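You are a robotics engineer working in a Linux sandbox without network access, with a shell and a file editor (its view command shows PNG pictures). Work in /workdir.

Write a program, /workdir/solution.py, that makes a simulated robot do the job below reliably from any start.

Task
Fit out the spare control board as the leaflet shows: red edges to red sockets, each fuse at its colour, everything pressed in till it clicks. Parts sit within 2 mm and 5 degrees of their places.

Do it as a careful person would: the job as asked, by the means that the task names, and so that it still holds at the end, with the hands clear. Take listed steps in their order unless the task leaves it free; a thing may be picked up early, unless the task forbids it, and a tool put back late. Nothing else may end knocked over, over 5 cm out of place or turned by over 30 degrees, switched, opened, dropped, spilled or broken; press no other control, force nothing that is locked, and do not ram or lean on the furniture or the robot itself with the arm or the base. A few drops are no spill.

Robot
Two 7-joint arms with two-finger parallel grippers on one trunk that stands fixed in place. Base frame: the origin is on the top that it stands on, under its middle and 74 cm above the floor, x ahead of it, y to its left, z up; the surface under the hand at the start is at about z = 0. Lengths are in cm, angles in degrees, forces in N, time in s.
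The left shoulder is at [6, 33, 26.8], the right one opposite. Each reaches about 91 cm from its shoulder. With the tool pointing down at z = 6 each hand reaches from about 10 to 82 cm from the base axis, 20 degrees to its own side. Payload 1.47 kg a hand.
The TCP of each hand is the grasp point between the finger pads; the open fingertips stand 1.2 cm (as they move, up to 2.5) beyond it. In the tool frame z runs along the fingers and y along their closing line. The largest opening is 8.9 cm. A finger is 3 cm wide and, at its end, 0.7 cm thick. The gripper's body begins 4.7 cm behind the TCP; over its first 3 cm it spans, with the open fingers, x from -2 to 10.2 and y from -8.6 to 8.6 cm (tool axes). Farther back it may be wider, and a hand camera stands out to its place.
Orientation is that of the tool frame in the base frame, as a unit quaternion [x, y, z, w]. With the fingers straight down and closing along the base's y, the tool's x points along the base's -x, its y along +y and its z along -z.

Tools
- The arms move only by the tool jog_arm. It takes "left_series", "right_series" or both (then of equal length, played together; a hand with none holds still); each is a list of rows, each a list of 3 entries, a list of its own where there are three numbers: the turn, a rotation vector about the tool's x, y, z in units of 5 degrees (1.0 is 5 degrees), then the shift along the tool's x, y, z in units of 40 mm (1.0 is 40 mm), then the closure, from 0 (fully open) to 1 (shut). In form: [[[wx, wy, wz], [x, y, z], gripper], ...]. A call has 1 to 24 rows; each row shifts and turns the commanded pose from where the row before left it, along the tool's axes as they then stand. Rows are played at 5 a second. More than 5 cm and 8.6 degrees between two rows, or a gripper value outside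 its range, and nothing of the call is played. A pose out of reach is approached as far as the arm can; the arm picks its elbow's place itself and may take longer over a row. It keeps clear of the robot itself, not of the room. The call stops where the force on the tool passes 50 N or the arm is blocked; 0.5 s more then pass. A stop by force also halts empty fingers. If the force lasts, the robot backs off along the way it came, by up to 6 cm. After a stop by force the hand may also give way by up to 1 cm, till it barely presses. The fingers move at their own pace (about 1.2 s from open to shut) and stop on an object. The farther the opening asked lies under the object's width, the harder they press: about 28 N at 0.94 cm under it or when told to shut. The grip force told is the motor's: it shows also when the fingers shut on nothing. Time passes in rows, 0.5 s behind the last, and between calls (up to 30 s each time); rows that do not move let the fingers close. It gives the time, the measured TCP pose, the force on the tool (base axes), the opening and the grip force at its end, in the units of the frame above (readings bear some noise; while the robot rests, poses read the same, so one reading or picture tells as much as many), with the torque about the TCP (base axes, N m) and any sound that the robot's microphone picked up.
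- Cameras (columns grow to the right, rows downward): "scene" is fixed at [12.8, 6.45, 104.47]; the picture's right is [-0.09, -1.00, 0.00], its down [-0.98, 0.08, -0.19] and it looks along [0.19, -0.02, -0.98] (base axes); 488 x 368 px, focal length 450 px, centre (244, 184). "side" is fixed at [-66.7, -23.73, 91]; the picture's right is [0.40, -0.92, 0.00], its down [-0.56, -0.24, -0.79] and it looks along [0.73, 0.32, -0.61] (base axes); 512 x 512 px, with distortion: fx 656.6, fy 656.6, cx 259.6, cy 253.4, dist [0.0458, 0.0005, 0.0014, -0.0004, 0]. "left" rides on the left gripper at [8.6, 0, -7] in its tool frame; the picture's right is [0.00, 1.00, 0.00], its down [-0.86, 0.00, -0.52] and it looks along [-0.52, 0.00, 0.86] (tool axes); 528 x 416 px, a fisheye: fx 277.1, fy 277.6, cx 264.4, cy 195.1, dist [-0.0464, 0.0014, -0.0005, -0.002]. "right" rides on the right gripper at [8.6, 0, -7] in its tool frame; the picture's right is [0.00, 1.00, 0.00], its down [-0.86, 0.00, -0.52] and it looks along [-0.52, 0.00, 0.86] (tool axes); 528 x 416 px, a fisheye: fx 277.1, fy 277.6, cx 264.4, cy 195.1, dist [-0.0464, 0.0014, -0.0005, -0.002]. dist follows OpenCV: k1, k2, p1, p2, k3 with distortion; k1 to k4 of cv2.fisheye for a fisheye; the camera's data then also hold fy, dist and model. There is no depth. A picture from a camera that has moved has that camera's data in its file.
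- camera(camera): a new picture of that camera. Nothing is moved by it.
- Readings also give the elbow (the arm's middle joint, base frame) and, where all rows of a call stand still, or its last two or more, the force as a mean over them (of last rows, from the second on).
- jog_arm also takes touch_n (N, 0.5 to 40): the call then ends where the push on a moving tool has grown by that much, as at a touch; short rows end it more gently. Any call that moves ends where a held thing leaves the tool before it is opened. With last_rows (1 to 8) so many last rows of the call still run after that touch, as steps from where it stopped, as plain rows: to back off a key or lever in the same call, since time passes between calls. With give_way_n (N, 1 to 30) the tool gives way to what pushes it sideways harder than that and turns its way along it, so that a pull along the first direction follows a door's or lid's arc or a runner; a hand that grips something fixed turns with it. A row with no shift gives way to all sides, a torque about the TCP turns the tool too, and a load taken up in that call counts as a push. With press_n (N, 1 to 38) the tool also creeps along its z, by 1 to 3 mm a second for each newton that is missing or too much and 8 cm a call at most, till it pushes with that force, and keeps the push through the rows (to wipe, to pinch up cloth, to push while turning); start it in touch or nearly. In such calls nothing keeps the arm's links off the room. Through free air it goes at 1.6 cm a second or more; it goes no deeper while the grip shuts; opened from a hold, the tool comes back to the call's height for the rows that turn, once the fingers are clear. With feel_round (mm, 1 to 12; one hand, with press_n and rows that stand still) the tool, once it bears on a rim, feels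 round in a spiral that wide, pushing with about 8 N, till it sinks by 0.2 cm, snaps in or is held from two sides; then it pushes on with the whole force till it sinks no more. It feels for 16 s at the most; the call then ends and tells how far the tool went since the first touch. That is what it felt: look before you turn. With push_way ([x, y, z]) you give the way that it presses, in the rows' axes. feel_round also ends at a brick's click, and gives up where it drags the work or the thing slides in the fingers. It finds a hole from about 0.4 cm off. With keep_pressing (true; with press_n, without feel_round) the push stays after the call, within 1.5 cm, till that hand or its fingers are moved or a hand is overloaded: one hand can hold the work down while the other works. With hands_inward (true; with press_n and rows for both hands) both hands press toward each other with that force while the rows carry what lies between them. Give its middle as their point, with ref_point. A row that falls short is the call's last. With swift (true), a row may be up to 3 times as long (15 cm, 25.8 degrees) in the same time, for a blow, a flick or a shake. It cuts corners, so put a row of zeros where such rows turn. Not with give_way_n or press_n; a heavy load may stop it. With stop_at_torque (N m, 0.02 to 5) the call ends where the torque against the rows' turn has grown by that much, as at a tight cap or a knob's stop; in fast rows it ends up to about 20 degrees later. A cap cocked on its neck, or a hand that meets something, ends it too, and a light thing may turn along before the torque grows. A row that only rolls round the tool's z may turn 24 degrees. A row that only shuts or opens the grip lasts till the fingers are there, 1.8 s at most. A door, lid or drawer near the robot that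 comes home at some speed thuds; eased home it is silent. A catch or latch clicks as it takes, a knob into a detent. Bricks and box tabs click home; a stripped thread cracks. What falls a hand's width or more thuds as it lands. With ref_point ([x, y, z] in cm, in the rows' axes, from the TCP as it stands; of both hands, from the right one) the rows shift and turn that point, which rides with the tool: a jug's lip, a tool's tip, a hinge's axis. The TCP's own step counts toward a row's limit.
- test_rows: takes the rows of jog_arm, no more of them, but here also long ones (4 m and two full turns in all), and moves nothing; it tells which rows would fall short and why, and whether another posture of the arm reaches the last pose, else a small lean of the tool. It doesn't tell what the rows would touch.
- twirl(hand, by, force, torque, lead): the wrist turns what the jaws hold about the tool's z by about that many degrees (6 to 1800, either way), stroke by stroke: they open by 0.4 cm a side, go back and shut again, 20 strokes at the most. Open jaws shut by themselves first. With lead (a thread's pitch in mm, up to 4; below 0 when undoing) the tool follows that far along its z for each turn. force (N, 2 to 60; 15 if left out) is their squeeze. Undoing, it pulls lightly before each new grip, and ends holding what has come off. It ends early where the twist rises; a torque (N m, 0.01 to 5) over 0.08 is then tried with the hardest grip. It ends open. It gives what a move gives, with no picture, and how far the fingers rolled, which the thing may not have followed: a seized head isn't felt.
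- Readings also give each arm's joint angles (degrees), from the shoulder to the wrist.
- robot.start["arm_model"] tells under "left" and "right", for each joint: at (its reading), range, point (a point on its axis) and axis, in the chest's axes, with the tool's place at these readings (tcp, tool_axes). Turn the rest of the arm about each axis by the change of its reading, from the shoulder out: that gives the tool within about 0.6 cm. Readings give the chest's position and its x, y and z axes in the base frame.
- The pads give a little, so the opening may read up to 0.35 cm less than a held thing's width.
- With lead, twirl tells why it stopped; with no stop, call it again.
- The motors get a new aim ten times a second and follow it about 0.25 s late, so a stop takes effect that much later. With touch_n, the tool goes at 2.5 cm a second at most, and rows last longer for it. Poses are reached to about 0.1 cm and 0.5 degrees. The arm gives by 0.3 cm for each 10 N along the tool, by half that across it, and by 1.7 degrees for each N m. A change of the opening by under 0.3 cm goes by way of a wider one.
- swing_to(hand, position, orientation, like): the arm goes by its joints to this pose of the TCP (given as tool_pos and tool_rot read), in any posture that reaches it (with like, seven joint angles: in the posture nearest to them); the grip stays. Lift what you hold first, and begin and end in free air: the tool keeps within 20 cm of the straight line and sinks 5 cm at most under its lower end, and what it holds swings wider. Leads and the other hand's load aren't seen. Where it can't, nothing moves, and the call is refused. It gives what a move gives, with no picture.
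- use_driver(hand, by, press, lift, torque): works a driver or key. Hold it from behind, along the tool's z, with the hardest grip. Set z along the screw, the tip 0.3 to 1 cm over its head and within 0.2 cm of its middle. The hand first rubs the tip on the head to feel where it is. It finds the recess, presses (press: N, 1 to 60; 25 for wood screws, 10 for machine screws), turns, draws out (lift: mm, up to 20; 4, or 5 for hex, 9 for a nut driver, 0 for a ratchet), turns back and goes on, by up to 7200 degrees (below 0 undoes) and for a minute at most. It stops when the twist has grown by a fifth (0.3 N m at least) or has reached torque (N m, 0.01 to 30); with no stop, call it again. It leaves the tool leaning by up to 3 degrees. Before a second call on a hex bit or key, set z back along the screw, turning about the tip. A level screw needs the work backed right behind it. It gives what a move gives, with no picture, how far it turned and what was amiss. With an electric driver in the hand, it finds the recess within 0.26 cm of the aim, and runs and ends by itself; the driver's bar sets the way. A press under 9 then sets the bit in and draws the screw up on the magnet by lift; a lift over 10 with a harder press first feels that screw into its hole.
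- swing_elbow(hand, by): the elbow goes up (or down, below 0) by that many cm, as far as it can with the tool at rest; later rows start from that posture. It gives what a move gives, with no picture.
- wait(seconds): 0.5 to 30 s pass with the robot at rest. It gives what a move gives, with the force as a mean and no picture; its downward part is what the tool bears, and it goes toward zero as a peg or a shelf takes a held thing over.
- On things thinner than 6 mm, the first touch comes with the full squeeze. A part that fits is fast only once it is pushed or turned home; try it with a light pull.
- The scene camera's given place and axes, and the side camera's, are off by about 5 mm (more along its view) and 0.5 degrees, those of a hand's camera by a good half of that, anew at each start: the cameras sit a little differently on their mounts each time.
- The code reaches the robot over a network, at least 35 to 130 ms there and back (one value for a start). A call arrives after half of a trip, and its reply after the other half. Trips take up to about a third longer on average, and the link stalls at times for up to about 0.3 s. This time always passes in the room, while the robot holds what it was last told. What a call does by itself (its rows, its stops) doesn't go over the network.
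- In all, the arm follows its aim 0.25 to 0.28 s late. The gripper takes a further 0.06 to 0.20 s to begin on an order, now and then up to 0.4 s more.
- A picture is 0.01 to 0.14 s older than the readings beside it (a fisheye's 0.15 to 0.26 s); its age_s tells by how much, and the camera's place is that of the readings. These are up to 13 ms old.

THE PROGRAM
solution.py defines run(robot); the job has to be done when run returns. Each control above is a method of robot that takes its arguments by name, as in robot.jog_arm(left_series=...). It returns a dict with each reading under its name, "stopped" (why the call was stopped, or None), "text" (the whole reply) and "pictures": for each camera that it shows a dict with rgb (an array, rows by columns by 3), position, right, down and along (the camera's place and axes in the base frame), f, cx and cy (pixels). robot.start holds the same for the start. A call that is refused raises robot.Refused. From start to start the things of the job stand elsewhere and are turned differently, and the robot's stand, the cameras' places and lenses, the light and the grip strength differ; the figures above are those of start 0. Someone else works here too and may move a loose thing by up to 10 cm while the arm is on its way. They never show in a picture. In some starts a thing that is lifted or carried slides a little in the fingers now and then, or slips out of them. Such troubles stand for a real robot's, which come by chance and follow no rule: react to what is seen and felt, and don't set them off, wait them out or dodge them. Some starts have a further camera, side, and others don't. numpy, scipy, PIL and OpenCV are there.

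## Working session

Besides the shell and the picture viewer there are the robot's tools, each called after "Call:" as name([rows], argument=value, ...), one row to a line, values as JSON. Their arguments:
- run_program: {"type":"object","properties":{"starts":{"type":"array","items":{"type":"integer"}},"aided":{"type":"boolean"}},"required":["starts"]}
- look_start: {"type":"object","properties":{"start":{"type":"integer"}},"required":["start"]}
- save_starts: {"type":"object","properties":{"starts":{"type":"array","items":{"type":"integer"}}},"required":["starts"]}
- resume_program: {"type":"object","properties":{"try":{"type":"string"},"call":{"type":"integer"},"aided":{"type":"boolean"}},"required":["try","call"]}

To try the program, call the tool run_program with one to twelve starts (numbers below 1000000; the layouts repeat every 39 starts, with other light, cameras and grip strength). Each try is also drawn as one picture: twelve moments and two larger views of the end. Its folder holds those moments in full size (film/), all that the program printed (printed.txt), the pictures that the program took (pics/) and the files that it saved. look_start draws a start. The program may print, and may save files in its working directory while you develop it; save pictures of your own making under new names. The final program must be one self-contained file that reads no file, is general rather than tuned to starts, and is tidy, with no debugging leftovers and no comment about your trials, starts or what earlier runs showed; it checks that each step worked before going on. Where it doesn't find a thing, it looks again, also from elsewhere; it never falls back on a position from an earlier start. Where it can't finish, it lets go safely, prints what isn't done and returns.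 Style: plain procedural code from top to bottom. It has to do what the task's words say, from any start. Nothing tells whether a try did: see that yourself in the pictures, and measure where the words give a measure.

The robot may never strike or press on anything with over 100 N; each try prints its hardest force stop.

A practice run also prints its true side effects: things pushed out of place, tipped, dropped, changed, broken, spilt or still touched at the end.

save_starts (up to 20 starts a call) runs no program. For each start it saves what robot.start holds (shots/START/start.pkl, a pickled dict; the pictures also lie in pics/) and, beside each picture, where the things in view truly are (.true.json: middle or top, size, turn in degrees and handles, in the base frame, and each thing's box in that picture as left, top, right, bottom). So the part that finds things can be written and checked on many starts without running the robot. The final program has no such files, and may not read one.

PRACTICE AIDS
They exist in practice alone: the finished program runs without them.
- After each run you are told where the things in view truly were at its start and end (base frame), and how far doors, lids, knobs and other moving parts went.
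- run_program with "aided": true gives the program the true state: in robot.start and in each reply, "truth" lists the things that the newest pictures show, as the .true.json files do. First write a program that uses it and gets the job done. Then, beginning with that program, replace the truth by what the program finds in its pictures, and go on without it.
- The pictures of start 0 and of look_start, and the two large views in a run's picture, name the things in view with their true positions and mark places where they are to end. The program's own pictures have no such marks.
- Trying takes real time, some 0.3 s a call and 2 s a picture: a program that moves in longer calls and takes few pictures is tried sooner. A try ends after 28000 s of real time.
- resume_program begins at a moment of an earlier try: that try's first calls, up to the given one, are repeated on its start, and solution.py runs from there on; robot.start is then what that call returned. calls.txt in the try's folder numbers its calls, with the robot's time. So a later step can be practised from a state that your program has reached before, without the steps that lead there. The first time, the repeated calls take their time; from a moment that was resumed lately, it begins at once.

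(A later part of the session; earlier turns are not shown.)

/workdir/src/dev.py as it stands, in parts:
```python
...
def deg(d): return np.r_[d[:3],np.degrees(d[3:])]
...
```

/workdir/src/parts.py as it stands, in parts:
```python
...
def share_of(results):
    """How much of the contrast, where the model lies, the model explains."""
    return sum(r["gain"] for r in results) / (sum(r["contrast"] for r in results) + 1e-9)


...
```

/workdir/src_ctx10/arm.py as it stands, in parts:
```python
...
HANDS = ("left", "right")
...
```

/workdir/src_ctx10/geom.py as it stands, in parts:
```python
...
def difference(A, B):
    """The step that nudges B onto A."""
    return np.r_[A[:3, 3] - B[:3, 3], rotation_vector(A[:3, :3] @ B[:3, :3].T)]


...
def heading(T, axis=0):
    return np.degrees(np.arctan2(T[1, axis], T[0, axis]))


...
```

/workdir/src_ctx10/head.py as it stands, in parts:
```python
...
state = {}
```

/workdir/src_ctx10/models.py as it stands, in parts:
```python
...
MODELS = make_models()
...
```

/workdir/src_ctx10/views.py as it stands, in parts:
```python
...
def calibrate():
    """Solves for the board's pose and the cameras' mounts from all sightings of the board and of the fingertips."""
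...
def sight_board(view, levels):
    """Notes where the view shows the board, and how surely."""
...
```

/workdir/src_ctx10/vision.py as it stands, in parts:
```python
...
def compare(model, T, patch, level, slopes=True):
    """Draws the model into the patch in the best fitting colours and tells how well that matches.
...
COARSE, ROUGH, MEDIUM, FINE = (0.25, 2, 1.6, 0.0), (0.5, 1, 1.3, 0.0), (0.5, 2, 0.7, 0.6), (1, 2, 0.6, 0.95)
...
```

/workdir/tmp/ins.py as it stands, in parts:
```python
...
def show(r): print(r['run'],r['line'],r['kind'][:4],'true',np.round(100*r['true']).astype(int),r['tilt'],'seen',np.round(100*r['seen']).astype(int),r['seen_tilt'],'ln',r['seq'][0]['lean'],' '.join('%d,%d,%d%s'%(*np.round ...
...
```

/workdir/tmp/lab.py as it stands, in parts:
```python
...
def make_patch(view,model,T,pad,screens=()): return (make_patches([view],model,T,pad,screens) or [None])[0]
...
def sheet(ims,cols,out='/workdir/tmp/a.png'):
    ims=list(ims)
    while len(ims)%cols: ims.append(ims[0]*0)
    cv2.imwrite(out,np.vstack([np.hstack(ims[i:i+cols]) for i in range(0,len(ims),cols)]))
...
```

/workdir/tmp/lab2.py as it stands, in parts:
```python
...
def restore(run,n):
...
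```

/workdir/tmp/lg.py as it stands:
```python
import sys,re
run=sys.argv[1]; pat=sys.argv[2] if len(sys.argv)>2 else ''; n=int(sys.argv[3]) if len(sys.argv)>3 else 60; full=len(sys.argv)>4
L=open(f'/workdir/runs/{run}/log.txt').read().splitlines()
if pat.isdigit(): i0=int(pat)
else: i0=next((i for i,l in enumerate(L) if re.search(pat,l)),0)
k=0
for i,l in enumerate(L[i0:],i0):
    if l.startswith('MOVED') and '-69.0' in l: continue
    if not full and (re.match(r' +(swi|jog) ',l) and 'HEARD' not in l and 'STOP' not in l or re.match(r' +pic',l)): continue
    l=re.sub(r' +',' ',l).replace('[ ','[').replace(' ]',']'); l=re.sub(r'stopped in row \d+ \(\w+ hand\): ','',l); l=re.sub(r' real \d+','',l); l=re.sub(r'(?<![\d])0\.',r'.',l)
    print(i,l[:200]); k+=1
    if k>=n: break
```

```bash
cd /workdir && python tmp/lg.py 031_start67 0 62 | cut -c1-210; grep -h calibrated runs/031_*/log.txt | cut -c1-200 | tr -s ' ' | sed 's/array//g'
```

```text
4 board score .70 [.57, .45]
44 calibrated tips ['left', 'right'] {'left': array([-.5 , -.22, -.96, -1.38, 1.93, 1.5]), 'right': array([.14, .17, -.28, -.49, -.28, .66])} [32.54 16.15 .02]
45 holder score .62 [.46, .54, .45, .44] [-21.34 2.03 .01] {'left': array([-.5 , -.22, -.96, -1.38, 1.93, 1.5]), 'right': array([.14, .17, -.28, -.49, -.28, .66])}
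46 holder score .58 [.62, .62, .61, .73] [21.61 2.74 -.04] {'left': array([-.5 , -.22, -.96, -1.38, 1.93, 1.5]), 'right': array([.14, .17, -.28, -.49, -.28, .66])}
51  identify at [3.2 9. .69] [12.7 . .3 . 5.9 . .8 . .] fan bridge [4.69 13.08 3.96] up [.04 .94 -.33] [err -107,68,197 tilt 110/0] sh .56 fi .27 hue .93 lead .00 g 2684 GOOD
52  identify at [5.2 13. .69] [12.6 . .3 . 5.8 . .2 . .] fan bridge [5.75 12.44 2.06] up [-.01 -.01 1.] [err -1,4,6 tilt 1/0] sh .89 fi .66 hue .86 lead .00 g 5681 GOOD
53  refit fan bridge [5.75 12.44 2.05] up [-.01 -.01 1.] [err -1,4,6 tilt 1/0] moved [. .01 -. .07 -.07 -.01] sh .89 fi .66 hue .86 lead .00 g 5704 GOOD
59  identify at [25.6 17.8 .68] [15.9 . . . .1 3.1 .6 . .] axis driver [25.91 18.86 3.05] up [.3 .78 -.55] sh .59 fi .03 hue .20 lead .02 g 185 bad
60  identify at [25.6 17.8 .68] [15.9 . . . .1 3.1 .6 . .] extruder driver [25.71 18.96 2.82] up [.94 .2 .27] sh .58 fi .07 hue .07 lead -.00 g 210 bad
61  identify at [25.6 17.8 .68] [15.9 . . . .1 3.1 .6 . .] radio module [26.46 19.03 2.97] up [-.35 .31 .89] [err 95,67,199 tilt 28/0] sh .63 fi .05 hue .55 lead .17 g 338 bad
62  identify at [25.6 17.8 .68] [15.9 . . . .1 3.1 .6 . .] host module [25.44 18.38 1.07] up [-. . 1.] [err -8,2,8 tilt 0/0] sh .87 fi .79 hue .89 lead .55 g 1942 GOOD
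63  refit host module [25.44 18.38 1.07] up [-. . 1.] [err -8,2,8 tilt 0/0] moved [-. . -. -. -. .01] sh .87 fi .79 hue .89 lead .55 g 1945 GOOD
69  identify at [8.8 -5. 1.26] [3.2 . 2.8 . .1 . . . 2.8] extruder driver [9.06 -4.88 1.62] up [.11 -.99 -.09] sh .36 fi .13 hue .88 lead .02 g 107 bad
70  identify at [8.8 -5. 1.26] [3.2 . 2.8 . .1 . . . 2.8] yellow fuse [8.9 -4.93 1.52] up [.02 .16 .99] [err 0,5,6 tilt 9/12] sh .76 fi .46 hue .95 lead .00 g 163 GOOD
71  refit yellow fuse [8.92 -4.92 1.6] up [. .17 .99] [err 2,6,13 tilt 10/12] moved [.02 -.04 .07 -1.2 -.55 -.34] sh .71 fi .35 hue .95 lead .00 g 154 GOOD
77  identify at [-11.2 11.8 .71] [5. 2.7 . . .2 .9 .3 . .] axis driver [-11.06 11.84 1.06] up [-. -. 1.] [err -2,7,-5 tilt 0/0] sh .92 fi .74 hue .94 lead .68 g 711 GOOD
78  refit axis driver [-11.06 11.84 1.07] up [. -. 1.] [err -2,7,-4 tilt 0/0] moved [. -.01 .01 -.24 -.03 -.03] sh .92 fi .73 hue .94 lead .69 g 706 GOOD
79 PLAN axis driver [-11.06 11.84 1.07] up [. -. 1.] [err -2,7,-4 tilt 0/0] FIT left cost .72 grip 1,0 bite .80 tip [. -.61 1.46] lean -5 -> -5 to [-5.7 2.5 1.8]
88  refit axis driver [-10.79 11.74 1.09] up [-.01 .01 1.] [err 25,-3,-2 tilt 1/0] moved [-.09 -.26 .02 .27 -.69 1.81] sh .87 fi .50 hue .93 lead .70 g 255 GOOD
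91  refit axis driver [-10.78 11.85 1.07] up [.02 -.02 1.] [err 26,7,-3 tilt 1/0] moved [.07 -.02 -.01 -.47 1.85 -2.27] sh .83 fi .40 hue .93 lead .27 g 202 GOOD
93  at grasp tool off [-. .05 .05 -.12 .2 .31]
99  held change [.04 .01 .03 .15 -.67 .04] slid .00 sh .75 fi .33 hue .94 lead .24 g 74 GOOD was [err 3,25,5 tilt 0/1] now [err 4,30,2 tilt 1/1]
100  over seat: tool off [-.02 .09 2.83 -.6 .11 -.29] board seen [.05 -. -.01 .01 . -.01]
103  held change [. -. . -.04 .1 .1] slid .00 sh .78 fi .40 hue .94 lead .41 g 73 GOOD was [err 0,28,-10 tilt 0/2] now [err 0,27,-11 tilt 0/2]
104  over seat: tool off [.1 -.04 .99 -.04 -.37 .17] board seen [.03 .07 . .03 -. -.01]
106  at grasp tool off [.01 .01 .72 -.11 .24 .19]
108  pushed tool off [.11 .05 .02 . -.01 -.26]
109  jog l t 174.0 [-5.63 2.21 5.74] lean 5 gap 1.06 F [-4.1, -.6, 15.3] HEARD snap
110  pushed tool off [.16 .11 -.1 -.11 -.01 -.26]
114 SEATED? axis driver [-5.44 2.4 2.89] up [. . 1.] [err 22,-1,0 tilt 0/0] sh .59 fi .52 hue .93 lead .66 g 52 GOOD
115  off seat .27 .00 .7
116  sits [.26 -.1 .] .2
122 SEATED? axis driver [-5.28 2.44 2.84] up [-.06 -.03 1.] [err 38,3,-4 tilt 4/0] sh .74 fi .40 hue .94 lead .35 g 324 GOOD
123  off seat .42 -.05 4.0
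132  identify at [-4.4 -3. 2.24] [4.2 . . 2.2 .1 . 1. . .] terminal block [-4.91 -3.22 2.59] up [.39 -.88 -.26] sh .52 fi .37 hue .91 lead .00 g 498 GOOD
133  refit terminal block [-4.91 -3.24 2.59] up [.39 -.88 -.27] moved [-.01 -.01 . -.04 .12 .74] sh .52 fi .37 hue .91 lead .00 g 490 GOOD
138  refit terminal block [-4.86 -3.2 2.6] up [.4 -.88 -.26] moved [. -. -. -.23 -.73 -3.18] sh .40 fi .28 hue .93 lead .00 g 170 bad
139  identify at [-5.2 -3. 2.24] [1.1 . . .2 .1 . .5 . .] red fuse [-5.11 -2.36 2.73] up [.63 -.77 -.1] sh .50 fi .14 hue .05 lead .00 g 72 bad
140  identify at [-1.2 -.6 2.24] [3. . . 2.2 . . . . .] terminal block [-.97 -.29 5.46] up [-.03 .56 .83] sh .36 fi .20 hue .95 lead .00 g 192 bad
145  identify at [-5.2 2.2 2.25] [6.5 4.3 . .1 . .7 .8 .4 .] axis driver [-5.19 2.45 2.57] up [-.23 .09 .97] [err 47,4,-32 tilt 15/0] sh .84 fi .54 hue .94 lead .11 g 271 GOOD
146  refit axis driver [-5.18 2.45 2.57] up [-.23 .09 .97] [err 48,4,-32 tilt 15/0] moved [-. -.01 -. .04 .04 .31] sh .83 fi .54 hue .94 lead .13 g 271 GOOD
147  identify at [-3.2 2.2 2.25] [2.2 . . .2 .1 . 1.3 . .] red fuse [-3.21 3.48 2.81] up [-.03 -.05 1.] sh .80 fi .31 hue .95 lead .00 g 163 GOOD
148  identify at [-3.2 2.2 2.25] [2.2 . . .2 .1 . 1.3 . .] radio module [-1.98 3.56 3.32] up [-.22 .06 -.97] sh .68 fi .45 hue .73 lead .69 g 295 GOOD
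149  refit radio module [-1.98 3.52 3.22] up [-.21 .01 -.98] moved [-. -. -.1 .3 2.8 -.25] sh .67 fi .44 hue .73 lead .89 g 285 GOOD
150  identify at [-2.4 3.4 2.25] [4.7 . . 2.2 .1 . 1.5 . .] red fuse [-3.26 3.64 3.33] up [.93 .35 -.11] sh .70 fi .44 hue .95 lead .00 g 128 GOOD
151  identify at [-2.4 3.4 2.25] [4.7 . . 2.2 .1 . 1.5 . .] terminal block [-2.77 3.77 3.45] up [-.15 .96 -.24] sh .55 fi .36 hue .92 lead .00 g 315 GOOD
152  identify at [-2.4 3.4 2.25] [4.7 . . 2.2 .1 . 1.5 . .] radio module [-2.88 3.81 3.2] up [-.02 .92 -.4] sh .55 fi .20 hue .77 lead .85 g 157 GOOD
153  refit red fuse [-3.26 3.64 3.35] up [.93 .35 -.12] moved [. .01 .03 -.19 .51 -.31] sh .71 fi .44 hue .95 lead .00 g 134 GOOD
158  identify at [-5.7 2.5 1.8] [. . 1.] axis driver [-5.63 2.68 2.78] up [.11 -.1 .99] [err 3,27,-11 tilt 8/0] sh .73 fi .46 hue .94 lead .30 g 207 GOOD
159  identify at [-5.7 2.5 1.8] [. . 1.] axis driver [-6.12 3.26 2.92] up [.35 -.93 .14] [err -46,85,3 tilt 82/0] sh .63 fi .34 hue .89 lead .26 g 143 GOOD
160  identify at [-5.7 2.5 1.8] [. . 1.] axis driver [-5.74 2.75 3.28] up [-.03 -.07 1.] [err -8,34,39 tilt 4/0] sh .58 fi .28 hue .94 lead -.01 g 167 GOOD
161 PLAN axis driver [-5.18 2.45 2.57] up [-.23 .09 .97] [err 48,4,-32 tilt 15/0] FIT left cost 1.57 grip 1,0 bite .36 tip [. 1.01 1.94] lean -17 -> -5 to [-5.7 2.5 1.8]
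166  refit axis driver [-5.19 2.56 2.57] up [-.24 .09 .97] [err 47,14,-32 tilt 15/0] moved [.1 . -. -.53 .11 -.21] sh .77 fi .34 hue .93 lead -.30 g 171 bad
176  refit yellow fuse [9.06 -5.1 1.55] up [.01 .16 .99] [err 17,-12,8 tilt 9/12] moved [-.18 -.14 -.05 .4 -.07 .52] sh .75 fi .46 hue .95 lead .00 g 381 GOOD
177  identify at [6.8 -5.8 1.26] [1.8 . .2 .9 . . . . .2] terminal block [5.59 -4.77 3.25] up [-.81 -.55 .18] sh .49 fi .21 hue .93 lead .00 g 149 bad
178  identify at [8.8 -3.8 1.27] [3.2 . .7 1.3 . . . . .7] terminal block [8.02 -3.26 2.68] up [.8 -.6 .03] sh .45 fi .08 hue .94 lead .00 g 175 bad
179  identify at [10.8 -5. .66] [2.8 . .7 .1 .1 . . . .7] axis driver [10.49 -4.62 .73] up [.95 -.03 .31] sh .30 fi -.01 hue .07 lead .02 g 109 bad
180  identify at [10.8 -5. .66] [2.8 . .7 .1 .1 . . . .7] extruder driver [10.14 -4.79 1.18] up [.81 .56 .17] sh .47 fi .08 hue .91 lead .01 g 218 bad
187  identify at [8.8 3. 1.28] [1.8 . . .5 .1 . . . .] axis driver [6.36 2.59 2.85] up [-.87 -.34 -.36] sh .68 fi .28 hue .19 lead -.00 g 253 bad
188  identify at [8.8 3. 1.28] [1.8 . . .5 .1 . . . .] extruder driver [7.32 3.22 2.22] up [.96 -.24 -.18] sh .46 fi .17 hue .10 lead .01 g 93 bad
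189  identify at [8.8 3. 1.28] [1.8 . . .5 .1 . . . .] terminal block [7.46 2.32 1.88] up [-.2 .93 .31] sh .67 fi .36 hue .94 lead .00 g 256 GOOD
194  refit radio module [-2.04 3.51 3.18] up [-.21 -. -.98] moved [-. .06 -.04 .17 .49 -1.27] sh .06 fi -.02 hue .30 lead .12 g 14 bad
calibrated tips ['left', 'right'] {'left': ([-0.12, -0.08, 0.17, -0.24, 0.22, -0.07]), 'right': ([ 0.14, 0.13, -0.66, -0.36, 0.23, 0.14])} [34.32 16.66 0.02]
calibrated tips ['left', 'right'] {'left': ([-0.01, 0.19, -0.16, -0.1 , 0.02, -0.02]), 'right': ([-0.03, -0.25, -0.02, -0.22, 0.2 , -0.12])} [17.53 21.08 -0.01]
calibrated tips ['left', 'right'] {'left': ([ 0.19, 0.08, 0.19, -0.33, 0.2 , 0.18]), 'right': ([-0.21, -0. , -0.09, 0.09, 0.07, -0.11])} [34.35 16.68 0.02]
calibrated tips ['left', 'right'] {'left': ([-0.01, -0.07, -0.49, -0.13, 0.15, 0.09]), 'right': ([-0.18, 0.16, -0.28, -0.12, 0.34, -0.2 ])} [34.36 16.66 -0.01]
calibrated tips ['left', 'right'] {'left': ([-0.16, -0. , 0.04, -0.23, 0.11, 0.41]), 'right': ([ 0.3 , -0.44, -0.49, -0.25, -0.09, 0.23])} [34.44 16.73 -0.02]
calibrated tips ['left', 'right'] {'left': ([ 0.18, 0.03, -0.24, -0.12, 0.61, -0.35]), 'right': ([ 0.18, -0.16, 0.24, -0.17, -0.42, -0.05])} [27.29 9.57 -0.03]
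calibrated tips ['left', 'right'] {'left': ([ 0.07, -0.24, 0.47, -0.12, 0.46, -0.35]), 'right': ([ 0.01, -0.33, 0.34, -0.29, 0.18, -0.17])} [34.37 16.65 -0.04]
calibrated tips ['left', 'right'] {'left': ([ 0.16, -0.07, -0.16, 0.13, 0.13, -0.12]), 'right': ([ 0.01, -0.05, 0.07, 0.07, 0.26, -0.07])} [34.32 16.7 0. ]
calibrated tips ['left', 'right'] {'left': ([ 0.18, 0.07, 0.29, -0.03, 0.23, 0.26]), 'right': ([-0.04, -0.44, -0.23, -0.4 , -0.19, -0.06])} [34.39 16.73 -0.03]
calibrated tips ['right'] {'left': ([ 0.01, -0.36, -0.43, -0.16, 0.04, 0.24]), 'right': ([ 0.02, -0.09, 0.02, -0.3 , -0.02, -0.05])} [32.52 16.11 -0.02]
calibrated tips ['left', 'right'] {'left': ([-0.5 , -0.22, -0.96, -1.38, 1.93, 1.5 ]), 'right': ([ 0.14, 0.17, -0.28, -0.49, -0.28, 0.66])} [32.54 16.15 0.02]
calibrated tips ['left', 'right'] {'left': ([-0.08, -0.04, 0.74, -0.28, 0.01, 0.33]), 'right': ([-0.16, -0.1 , 0.25, -0.4 , 0.13, 0.63])} [34.33 16.71 -0.01]
```

View /workdir/runs/031_start67/film.png

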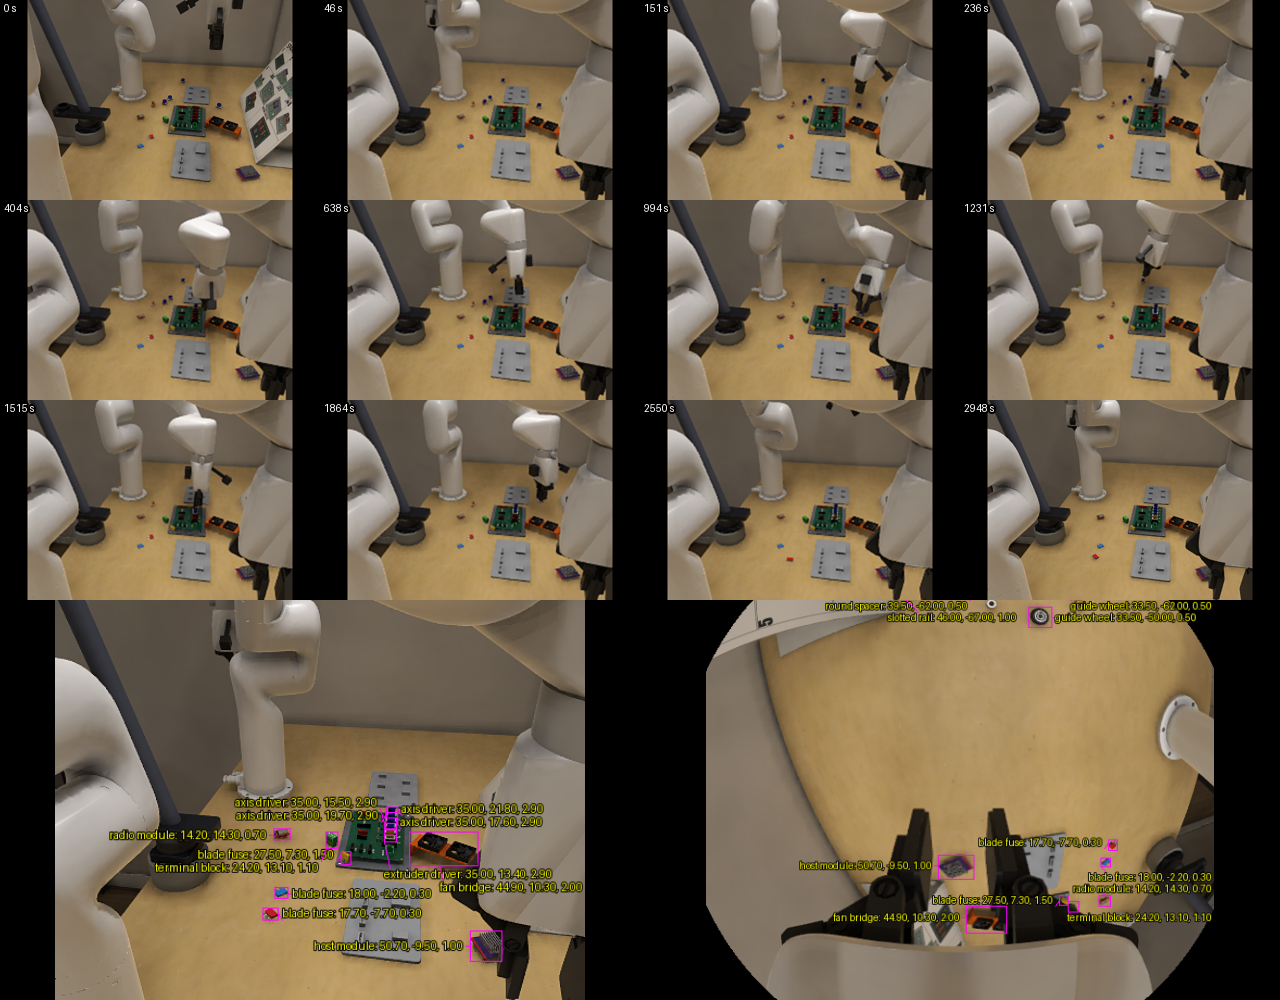

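```bash
cd /workdir && sed -n 20,139p src/views.py; python tmp/lg.py 031_start67 0 45 f | grep -B1 pic | grep -v "^--" | cut -c1-70 | paste - - | cut -c1-100
```

```text
                  ("black", -0.8, 0.8, inner, inner + side * 1.3, tip - 5.0, tip - 0.7),
                  ("black", -1.7, 1.7, inner, inner + side * 2.6, tip - 8.0, tip - 4.0)]
    return boxes


def light_of(rgb, usable):
    """Colour and strength of the light, judged by the bench top."""
    pixels = rgb[::4, ::4][usable[::4, ::4] > 0]
    red, green, blue = (pixels + 0.01).T
    wood = (red > 0.25) & (green / red > 0.62) & (green / red < 0.95) & (blue / green > 0.42) & (blue / green < 0.76)
    if wood.sum() < 50:
        return np.ones(3)
    bright = pixels[wood][red[wood] >= np.median(red[wood])]
    return np.median(bright, 0) / TABLE_COLOUR


def robot_balls(camera):
    """Balls that cover the robot, without the wrist and hand that carry this camera."""
    balls = [TRUNK_BALLS]
    for hand in HANDS:
        arm = state["arms"][hand]
        moving = np.c_[arm_balls(hand, joints_of(hand))[0], arm["radii"]]
        balls += [arm["column"], moving[arm["links"] < (5 if hand == camera else 7)]]
    return np.vstack(balls)


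def make_view(name, picture):
    rgb = picture["rgb"].astype(np.float32) / 255
    view = {"name": name, "lens": lens_of(picture), "rgb": rgb, "nominal": camera_frame(picture), "up": UP,
            "fingers": [], "usable": np.ones(rgb.shape[:2], np.float32)}
    view["camera"] = view["nominal"] @ state["mount"].get(name, np.eye(4))
    if name in HANDS:
        view["tool"] = view["nominal"] @ inverse(state["camera_in_tool"][name])
        view["gap"] = state["readings"][name + "_finger_gap"]
        view["fingers"] = [(make_model(finger_boxes(view["gap"])), view["tool"])]
        along = sample_rays(view, 1)
        view["usable"] = ((along[2] > 0.52) & (along[1] < 0.62 * along[2])).astype(np.float32)
    view["rgb"] = (rgb / light_of(rgb, view["usable"])).astype(np.float32)
    view["tint"] = tint_of(blur(view["rgb"], 0.7))
    view["robot"] = robot_balls(name)
    return view


def look(hand, settle=0.7):
    time.sleep(settle)
    picture = state["robot"].camera(camera=hand)["pictures"][hand]
    view = make_view(hand, picture)
    state["tool"][hand] = view["tool"]
    trace("picture", picture, view)
    return view


def fit(model, T, views, levels, anchor=None, screens=(), pad=10):
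    return refine(model, T, make_patches(views, model, T, pad, screens), levels, anchor)


def calibrate():
    """Solves for the board's pose and the cameras' mounts from all sightings of the board and of the fingertips."""
    for _ in range(3):
        H, g = np.zeros((18, 18)), np.zeros(18)
        H[:6, :6] = firmness_of([5, 5, 0.04], [0.1, 0.1, 10])
        flat = frame(turn("z", heading(state["board"])), state["board"][:3, 3] * [1, 1, 0])
        g[:6] = H[:6, :6] @ difference(flat, state["board"])
        for i, hand in enumerate(HANDS):
            own = np.s_[6 + 6 * i:12 + 6 * i]
            H[own, own] = firmness_of([0.25, 0.25, 0.55], 0.4)
            g[own] = H[own, own] @ difference(np.eye(4), state["mount"][hand])
            for nominal, seen, information in state["sightings"][hand]:
                camera = nominal @ state["mount"][hand]
                lever = np.cross(np.eye(3), state["board"][:3, 3] - camera[:3, 3])
                J = np.zeros((6, 18))
                J[:, :6] = np.eye(6)
                carried = np.block([[np.eye(3), -lever], [np.zeros((3, 3)), np.eye(3)]])
                J[:, own] = -carried @ np.kron(np.eye(2), camera[:3, :3])
                H += J.T @ information @ J
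                g += J.T @ information @ difference(camera @ seen, state["board"])
            if hand in state["fingertips"]:
                ray = state["fingertips"][hand]
                tip = apply(inverse(state["camera_in_tool"][hand] @ state["mount"][hand]), SHUT_TIP)
                J = (np.eye(3) - np.outer(ray, ray)) @ np.hstack([np.eye(3), -np.cross(np.eye(3), tip)]) / 0.025
                H[own, own] += J.T @ J
                g[own] += J.T @ tip / 0.025
        step = np.linalg.solve(H, g)
        state["board"] = nudged(state["board"], step[:6])
        for i, hand in enumerate(HANDS):
            state["mount"][hand] = state["mount"][hand] @ nudged(np.eye(4), step[6 + 6 * i:12 + 6 * i])


def sight_board(view, levels):
    """Notes where the view shows the board, and how surely."""
    view["camera"] = view["nominal"] @ state["mount"][view["name"]]
    T, _, H = fit(MODELS["board"], state["board"], [view], levels, (state["board"], firmness_of(0.3, 1.5)))
    ray = T[:3, 3] - view["camera"][:3, 3]
    distance = np.linalg.norm(ray)
    spread = (np.linalg.inv(H * 0.08 + firmness_of(5, 20))
              + np.linalg.inv(firmness_of(0.001 * distance, np.array([0.0125, 0.0125, 0.004]) * distance)))
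    spread[:3, :3] += np.outer(ray, ray) * (0.0004 * distance) ** 2
    state["sightings"][view["name"]].append((view["nominal"], inverse(view["camera"]) @ T, np.linalg.inv(spread)))


def sight_fingertips(hand, views):
    """Notes in which direction the hand's camera sees the shut fingertips: they stay dark while all else changes."""
    views = [view for view in views if view["name"] == hand and view["gap"] < 0.2]
    if len(views) < 3:
        return
    to_camera, step = inverse(state["camera_in_tool"][hand] @ state["mount"][hand]), 0.02
    ys, zs = np.arange(-2, 2, step), np.arange(-2, 1.5, step)
    points = grid([SHUT_TIP[0]], ys, finger_tip(0) + zs)[0].swapaxes(0, 1)
    pixels = project(views[0]["lens"], apply(to_camera, points)).astype(np.float32)
    images = [cv2.remap(view["rgb"].sum(2), pixels, None, cv2.INTER_LINEAR) for view in views]
    image = np.percentile(images, 70, axis=0)
    black, bright = np.percentile(image, [8, 80])
    dark = np.clip((0.7 * bright + 0.3 * black - image) / (0.4 * (bright - black) + 1e-6), 0, 1)
    across = dark[(zs > -0.9) & (zs < -0.5)].mean(0)
    middle = across @ ys / (across.sum() + 1e-6)
    if 1.1 < across.sum() * step < 1.35 and abs(middle) < 0.6:
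        end = dark[(zs > -0.6) & (zs < 0.4)][:, np.abs(np.abs(ys - middle) - 0.33) < 0.15].sum(0).mean() * step - 0.6
        state["fingertips"][hand] = unit(apply(to_camera, [SHUT_TIP[0], middle, finger_tip(0) + end]))


0  jog l t 1.9 [29.41 50.67 33.12] lean 35 gap .0 F [-.7, -.4, -.1]	1  pic 1 left
2  jog r t 4.4 [29.31 3.88 37.28] lean 35 gap .04 F [-.3, -.8, .7]	3  pic 2 right
9  swi l t 15.9 [4.63 -.98 9.01] lean 0 gap .0 F [.6, .3, .2] dq 1	10  pic 3 left
12  swi l t 20.9 [-.37 -2.58 10.] lean 15 gap .0 F [.2, -.1, -.5] dq 0	13  pic 4 left
14  swi l t 24.5 [-2.53 -.17 9.93] lean 15 gap .0 F [.4, .6, .7] dq 2	15  pic 5 left
17  swi l t 29.8 [-29.71 -9.69 19.94] lean 31 gap .0 F [-.2, -.1, -1.3	18  pic 6 left
19  swi l t 32.1 [-30.51 9.26 19.97] lean 31 gap .0 F [.4, .9, 1.3] dq	20  pic 7 left
21  swi l t 34.8 [-3.33 11.45 19.79] lean 31 gap .0 F [.2, -.3, -1.1] 	22  pic 8 left
29  swi r t 50.7 [4.37 -2.13 8.97] lean 0 gap .04 F [-.1, -.6, .8] dq 	30  pic 9 right
31  swi r t 55.5 [-.86 -2.48 10.01] lean 15 gap .04 F [.1, .5, -.4] dq	32  pic 10 right
35  swi r t 61.3 [-4.39 1.59 9.02] lean 0 gap .04 F [-.3, -.4, .5] dq 	36  pic 11 right
38  swi r t 67.8 [1.43 -17.47 19.6] lean 31 gap .04 F [-.2, .2, .4] dq	39  pic 12 right
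40  swi r t 70.3 [23.93 -13.79 19.64] lean 31 gap .04 F [.9, -.6, -.5]	41  pic 13 right
42  swi r t 72.4 [24.09 7.93 19.56] lean 31 gap .04 F [.3, .2, -.4] dq	43  pic 14 right
```

```bash
cd /workdir && cat > tmp/c1.py <<'E'
exec(open('/workdir/tmp/lab2.py').read())
np.set_printoptions(precision=2)
run='031_start67'
restore(run,3); B0=state['board'].copy(); V={}
for n in range(3,15): V[n]=restore(run,n)
restore(run,15); Bend=state['board'].copy()
print('first board',B0[:3,3],heading(B0),'end',Bend[:3,3],heading(Bend))
state['mount']={h:np.eye(4) for h in HANDS}; state['board']=B0; state['sightings']={h:[] for h in HANDS}
ims=[]
for n in (3,4,5,9,10,11):
    v=V[n]; b=state['board'].copy(); sight_board(v,[(ROUGH, 5), (MEDIUM, 4), (FINE, 5)]); T=v['camera']@state['sightings'][v['name']][-1][1]
    r=compare(MODELS['board'],T,make_patch(v,MODELS['board'],T,10),FINE,False)
    ims.append(show(MODELS['board'],T,make_patch(v,MODELS['board'],T,10),330))
    calibrate(); print(n,deg(difference(T,b)),'fine %.2f'%share_of([r]),{h:deg(difference(state['mount'][h],np.eye(4))) for h in HANDS})
sheet(ims,2)
E
python tmp/c1.py | sed 's/array//g' | tr -s ' '
```

```text
first board [32.08 15.84 -0.02] -89.35279361007005 end [32.54 16.15 0.02] -90.44431573549305
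3 [ 0.37 0.26 -0.63 -2.42 3.31 0.42] fine -0.43 {'left': ([ 0. , 0.08, -0.71, 1.8 , 1.26, 0.76]), 'right': ([0., 0., 0., 0., 0., 0.])}
4 [-0.78 -0.12 -1.53 -1.4 -0.87 -0.76] fine -0.01 {'left': ([-0.11, 0.23, -1.33, 1.24, 1.36, 0.38]), 'right': ([0., 0., 0., 0., 0., 0.])}
5 [-0.6 0.1 -0.72 -3.92 2.96 2.14] fine -0.27 {'left': ([-0.17, 0.03, -1.5 , 0.03, 1.26, -0.61]), 'right': ([0., 0., 0., 0., 0., 0.])}
9 [-0.27 -0.08 -0.15 0.31 -3.39 -1.66] fine -0.36 {'left': ([-0.09, 0.03, -1.51, 0.06, 0.82, -0.06]), 'right': ([ 0.6 , -0.3 , -0.29, -0.73, -0.92, -1.69])}
10 [ 0.14 -0.79 -0.24 2.59 -0.63 -0.65] fine 0.31 {'left': ([-0.04, 0.15, -1.4 , 0.27, 0.86, 0.03]), 'right': ([-0.08, 0.1 , 0.13, -0.24, 0.42, -1.11])}
11 [ 0.27 -0.42 -0.29 0.25 -0.25 0.16] fine 0.20 {'left': ([-0.02, 0.33, -1.55, 0.35, 1.07, -0.14]), 'right': ([ 0.08, 0.36, -0.09, -0.2 , 0.55, -1.27])}
```

View /workdir/tmp/a.png

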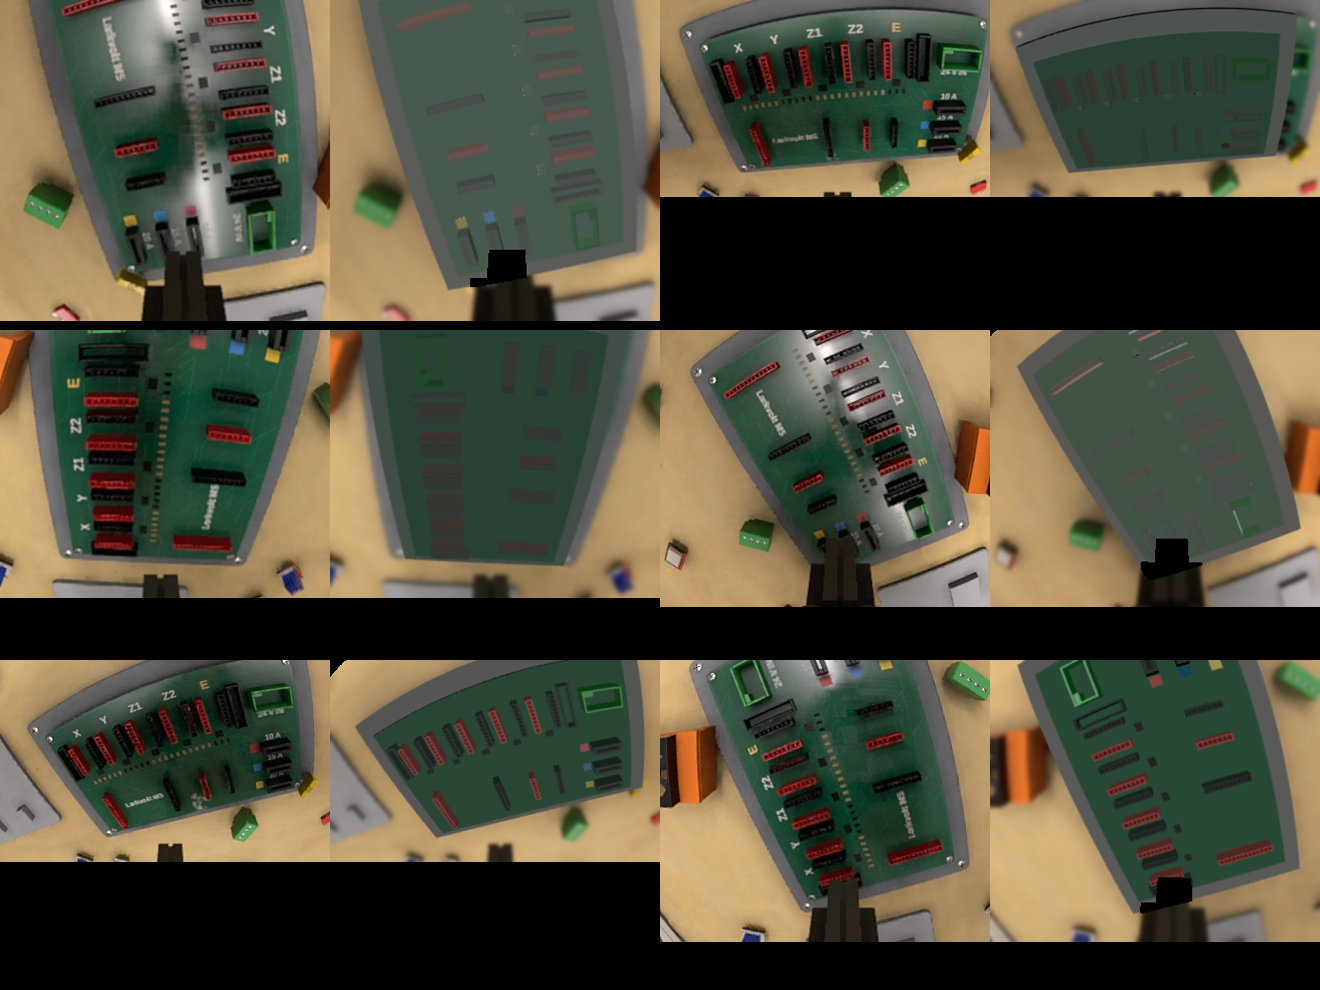

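```bash
cd /workdir && wc -l src/*.py && cat src/views.py
```

```text
   278 src/arm.py
    81 src/dev.py
    44 src/dev2.py
    67 src/devlib.py
    24 src/e1.py
    35 src/e2.py
    20 src/e3.py
    30 src/e4.py
    15 src/e5.py
    20 src/e6.py
    26 src/e7.py
    42 src/e8.py
    32 src/ex.py
   331 src/finding.py
   100 src/geom.py
   139 src/grasp.py
    16 src/head.py
   448 src/job.py
   158 src/models.py
   143 src/motion.py
   227 src/parts.py
   306 src/plan.py
    56 src/pmodels.py
   136 src/search.py
   139 src/views.py
   237 src/vision.py
    14 src/x1.py
    22 src/x2.py
    35 src/x3.py
    21 src/x4.py
    18 src/x5.py
     1 src/x6.py
     9 src/x7.py
  3270 total
# ---------------------------------------------------------------- taking pictures and calibrating the cameras

TABLE_COLOUR = np.array([0.75, 0.6, 0.38])


def finger_tip(gap):
    """How far the fingertips stand beyond the TCP at this opening."""
    return np.sqrt(5.47 ** 2 - (gap / 2 - 0.9) ** 2) - 2.96


# Where the outline of the shut fingertips has its middle, as the hand's camera sees it.
SHUT_TIP = np.array([1.5, 0, finger_tip(0) - 0.14])


def finger_boxes(gap):
    tip, boxes = finger_tip(gap), []
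    for side in (-1, 1):
        inner = side * gap / 2
        boxes += [("black", -1.6, 1.6, inner, inner + side * 0.62, tip - 4.0, tip),
                  ("black", -0.8, 0.8, inner, inner + side * 1.3, tip - 5.0, tip - 0.7),
                  ("black", -1.7, 1.7, inner, inner + side * 2.6, tip - 8.0, tip - 4.0)]
    return boxes


def light_of(rgb, usable):
    """Colour and strength of the light, judged by the bench top."""
    pixels = rgb[::4, ::4][usable[::4, ::4] > 0]
    red, green, blue = (pixels + 0.01).T
    wood = (red > 0.25) & (green / red > 0.62) & (green / red < 0.95) & (blue / green > 0.42) & (blue / green < 0.76)
    if wood.sum() < 50:
        return np.ones(3)
    bright = pixels[wood][red[wood] >= np.median(red[wood])]
    return np.median(bright, 0) / TABLE_COLOUR


def robot_balls(camera):
    """Balls that cover the robot, without the wrist and hand that carry this camera."""
    balls = [TRUNK_BALLS]
    for hand in HANDS:
        arm = state["arms"][hand]
        moving = np.c_[arm_balls(hand, joints_of(hand))[0], arm["radii"]]
        balls += [arm["column"], moving[arm["links"] < (5 if hand == camera else 7)]]
    return np.vstack(balls)


def make_view(name, picture):
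    rgb = picture["rgb"].astype(np.float32) / 255
    view = {"name": name, "lens": lens_of(picture), "rgb": rgb, "nominal": camera_frame(picture), "up": UP,
            "fingers": [], "usable": np.ones(rgb.shape[:2], np.float32)}
    view["camera"] = view["nominal"] @ state["mount"].get(name, np.eye(4))
    if name in HANDS:
        view["tool"] = view["nominal"] @ inverse(state["camera_in_tool"][name])
        view["gap"] = state["readings"][name + "_finger_gap"]
        view["fingers"] = [(make_model(finger_boxes(view["gap"])), view["tool"])]
        along = sample_rays(view, 1)
        view["usable"] = ((along[2] > 0.52) & (along[1] < 0.62 * along[2])).astype(np.float32)
    view["rgb"] = (rgb / light_of(rgb, view["usable"])).astype(np.float32)
    view["tint"] = tint_of(blur(view["rgb"], 0.7))
    view["robot"] = robot_balls(name)
    return view


def look(hand, settle=0.7):
    time.sleep(settle)
    picture = state["robot"].camera(camera=hand)["pictures"][hand]
    view = make_view(hand, picture)
    state["tool"][hand] = view["tool"]
    trace("picture", picture, view)
    return view


def fit(model, T, views, levels, anchor=None, screens=(), pad=10):
    return refine(model, T, make_patches(views, model, T, pad, screens), levels, anchor)


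def calibrate():
    """Solves for the board's pose and the cameras' mounts from all sightings of the board and of the fingertips."""
    for _ in range(3):
        H, g = np.zeros((18, 18)), np.zeros(18)
        H[:6, :6] = firmness_of([5, 5, 0.04], [0.1, 0.1, 10])
        flat = frame(turn("z", heading(state["board"])), state["board"][:3, 3] * [1, 1, 0])
        g[:6] = H[:6, :6] @ difference(flat, state["board"])
        for i, hand in enumerate(HANDS):
            own = np.s_[6 + 6 * i:12 + 6 * i]
            H[own, own] = firmness_of([0.25, 0.25, 0.55], 0.4)
            g[own] = H[own, own] @ difference(np.eye(4), state["mount"][hand])
            for nominal, seen, information in state["sightings"][hand]:
                camera = nominal @ state["mount"][hand]
                lever = np.cross(np.eye(3), state["board"][:3, 3] - camera[:3, 3])
                J = np.zeros((6, 18))
                J[:, :6] = np.eye(6)
                carried = np.block([[np.eye(3), -lever], [np.zeros((3, 3)), np.eye(3)]])
                J[:, own] = -carried @ np.kron(np.eye(2), camera[:3, :3])
                H += J.T @ information @ J
                g += J.T @ information @ difference(camera @ seen, state["board"])
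            if hand in state["fingertips"]:
                ray = state["fingertips"][hand]
                tip = apply(inverse(state["camera_in_tool"][hand] @ state["mount"][hand]), SHUT_TIP)
                J = (np.eye(3) - np.outer(ray, ray)) @ np.hstack([np.eye(3), -np.cross(np.eye(3), tip)]) / 0.025
                H[own, own] += J.T @ J
                g[own] += J.T @ tip / 0.025
        step = np.linalg.solve(H, g)
        state["board"] = nudged(state["board"], step[:6])
        for i, hand in enumerate(HANDS):
            state["mount"][hand] = state["mount"][hand] @ nudged(np.eye(4), step[6 + 6 * i:12 + 6 * i])


def sight_board(view, levels):
    """Notes where the view shows the board, and how surely."""
    view["camera"] = view["nominal"] @ state["mount"][view["name"]]
    T, _, H = fit(MODELS["board"], state["board"], [view], levels, (state["board"], firmness_of(0.3, 1.5)))
    ray = T[:3, 3] - view["camera"][:3, 3]
    distance = np.linalg.norm(ray)
    spread = (np.linalg.inv(H * 0.08 + firmness_of(5, 20))
              + np.linalg.inv(firmness_of(0.001 * distance, np.array([0.0125, 0.0125, 0.004]) * distance)))
    spread[:3, :3] += np.outer(ray, ray) * (0.0004 * distance) ** 2
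    state["sightings"][view["name"]].append((view["nominal"], inverse(view["camera"]) @ T, np.linalg.inv(spread)))


def sight_fingertips(hand, views):
    """Notes in which direction the hand's camera sees the shut fingertips: they stay dark while all else changes."""
    views = [view for view in views if view["name"] == hand and view["gap"] < 0.2]
    if len(views) < 3:
        return
    to_camera, step = inverse(state["camera_in_tool"][hand] @ state["mount"][hand]), 0.02
    ys, zs = np.arange(-2, 2, step), np.arange(-2, 1.5, step)
    points = grid([SHUT_TIP[0]], ys, finger_tip(0) + zs)[0].swapaxes(0, 1)
    pixels = project(views[0]["lens"], apply(to_camera, points)).astype(np.float32)
    images = [cv2.remap(view["rgb"].sum(2), pixels, None, cv2.INTER_LINEAR) for view in views]
    image = np.percentile(images, 70, axis=0)
    black, bright = np.percentile(image, [8, 80])
    dark = np.clip((0.7 * bright + 0.3 * black - image) / (0.4 * (bright - black) + 1e-6), 0, 1)
    across = dark[(zs > -0.9) & (zs < -0.5)].mean(0)
    middle = across @ ys / (across.sum() + 1e-6)
    if 1.1 < across.sum() * step < 1.35 and abs(middle) < 0.6:
        end = dark[(zs > -0.6) & (zs < 0.4)][:, np.abs(np.abs(ys - middle) - 0.33) < 0.15].sum(0).mean() * step - 0.6
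        state["fingertips"][hand] = unit(apply(to_camera, [SHUT_TIP[0], middle, finger_tip(0) + end]))
```

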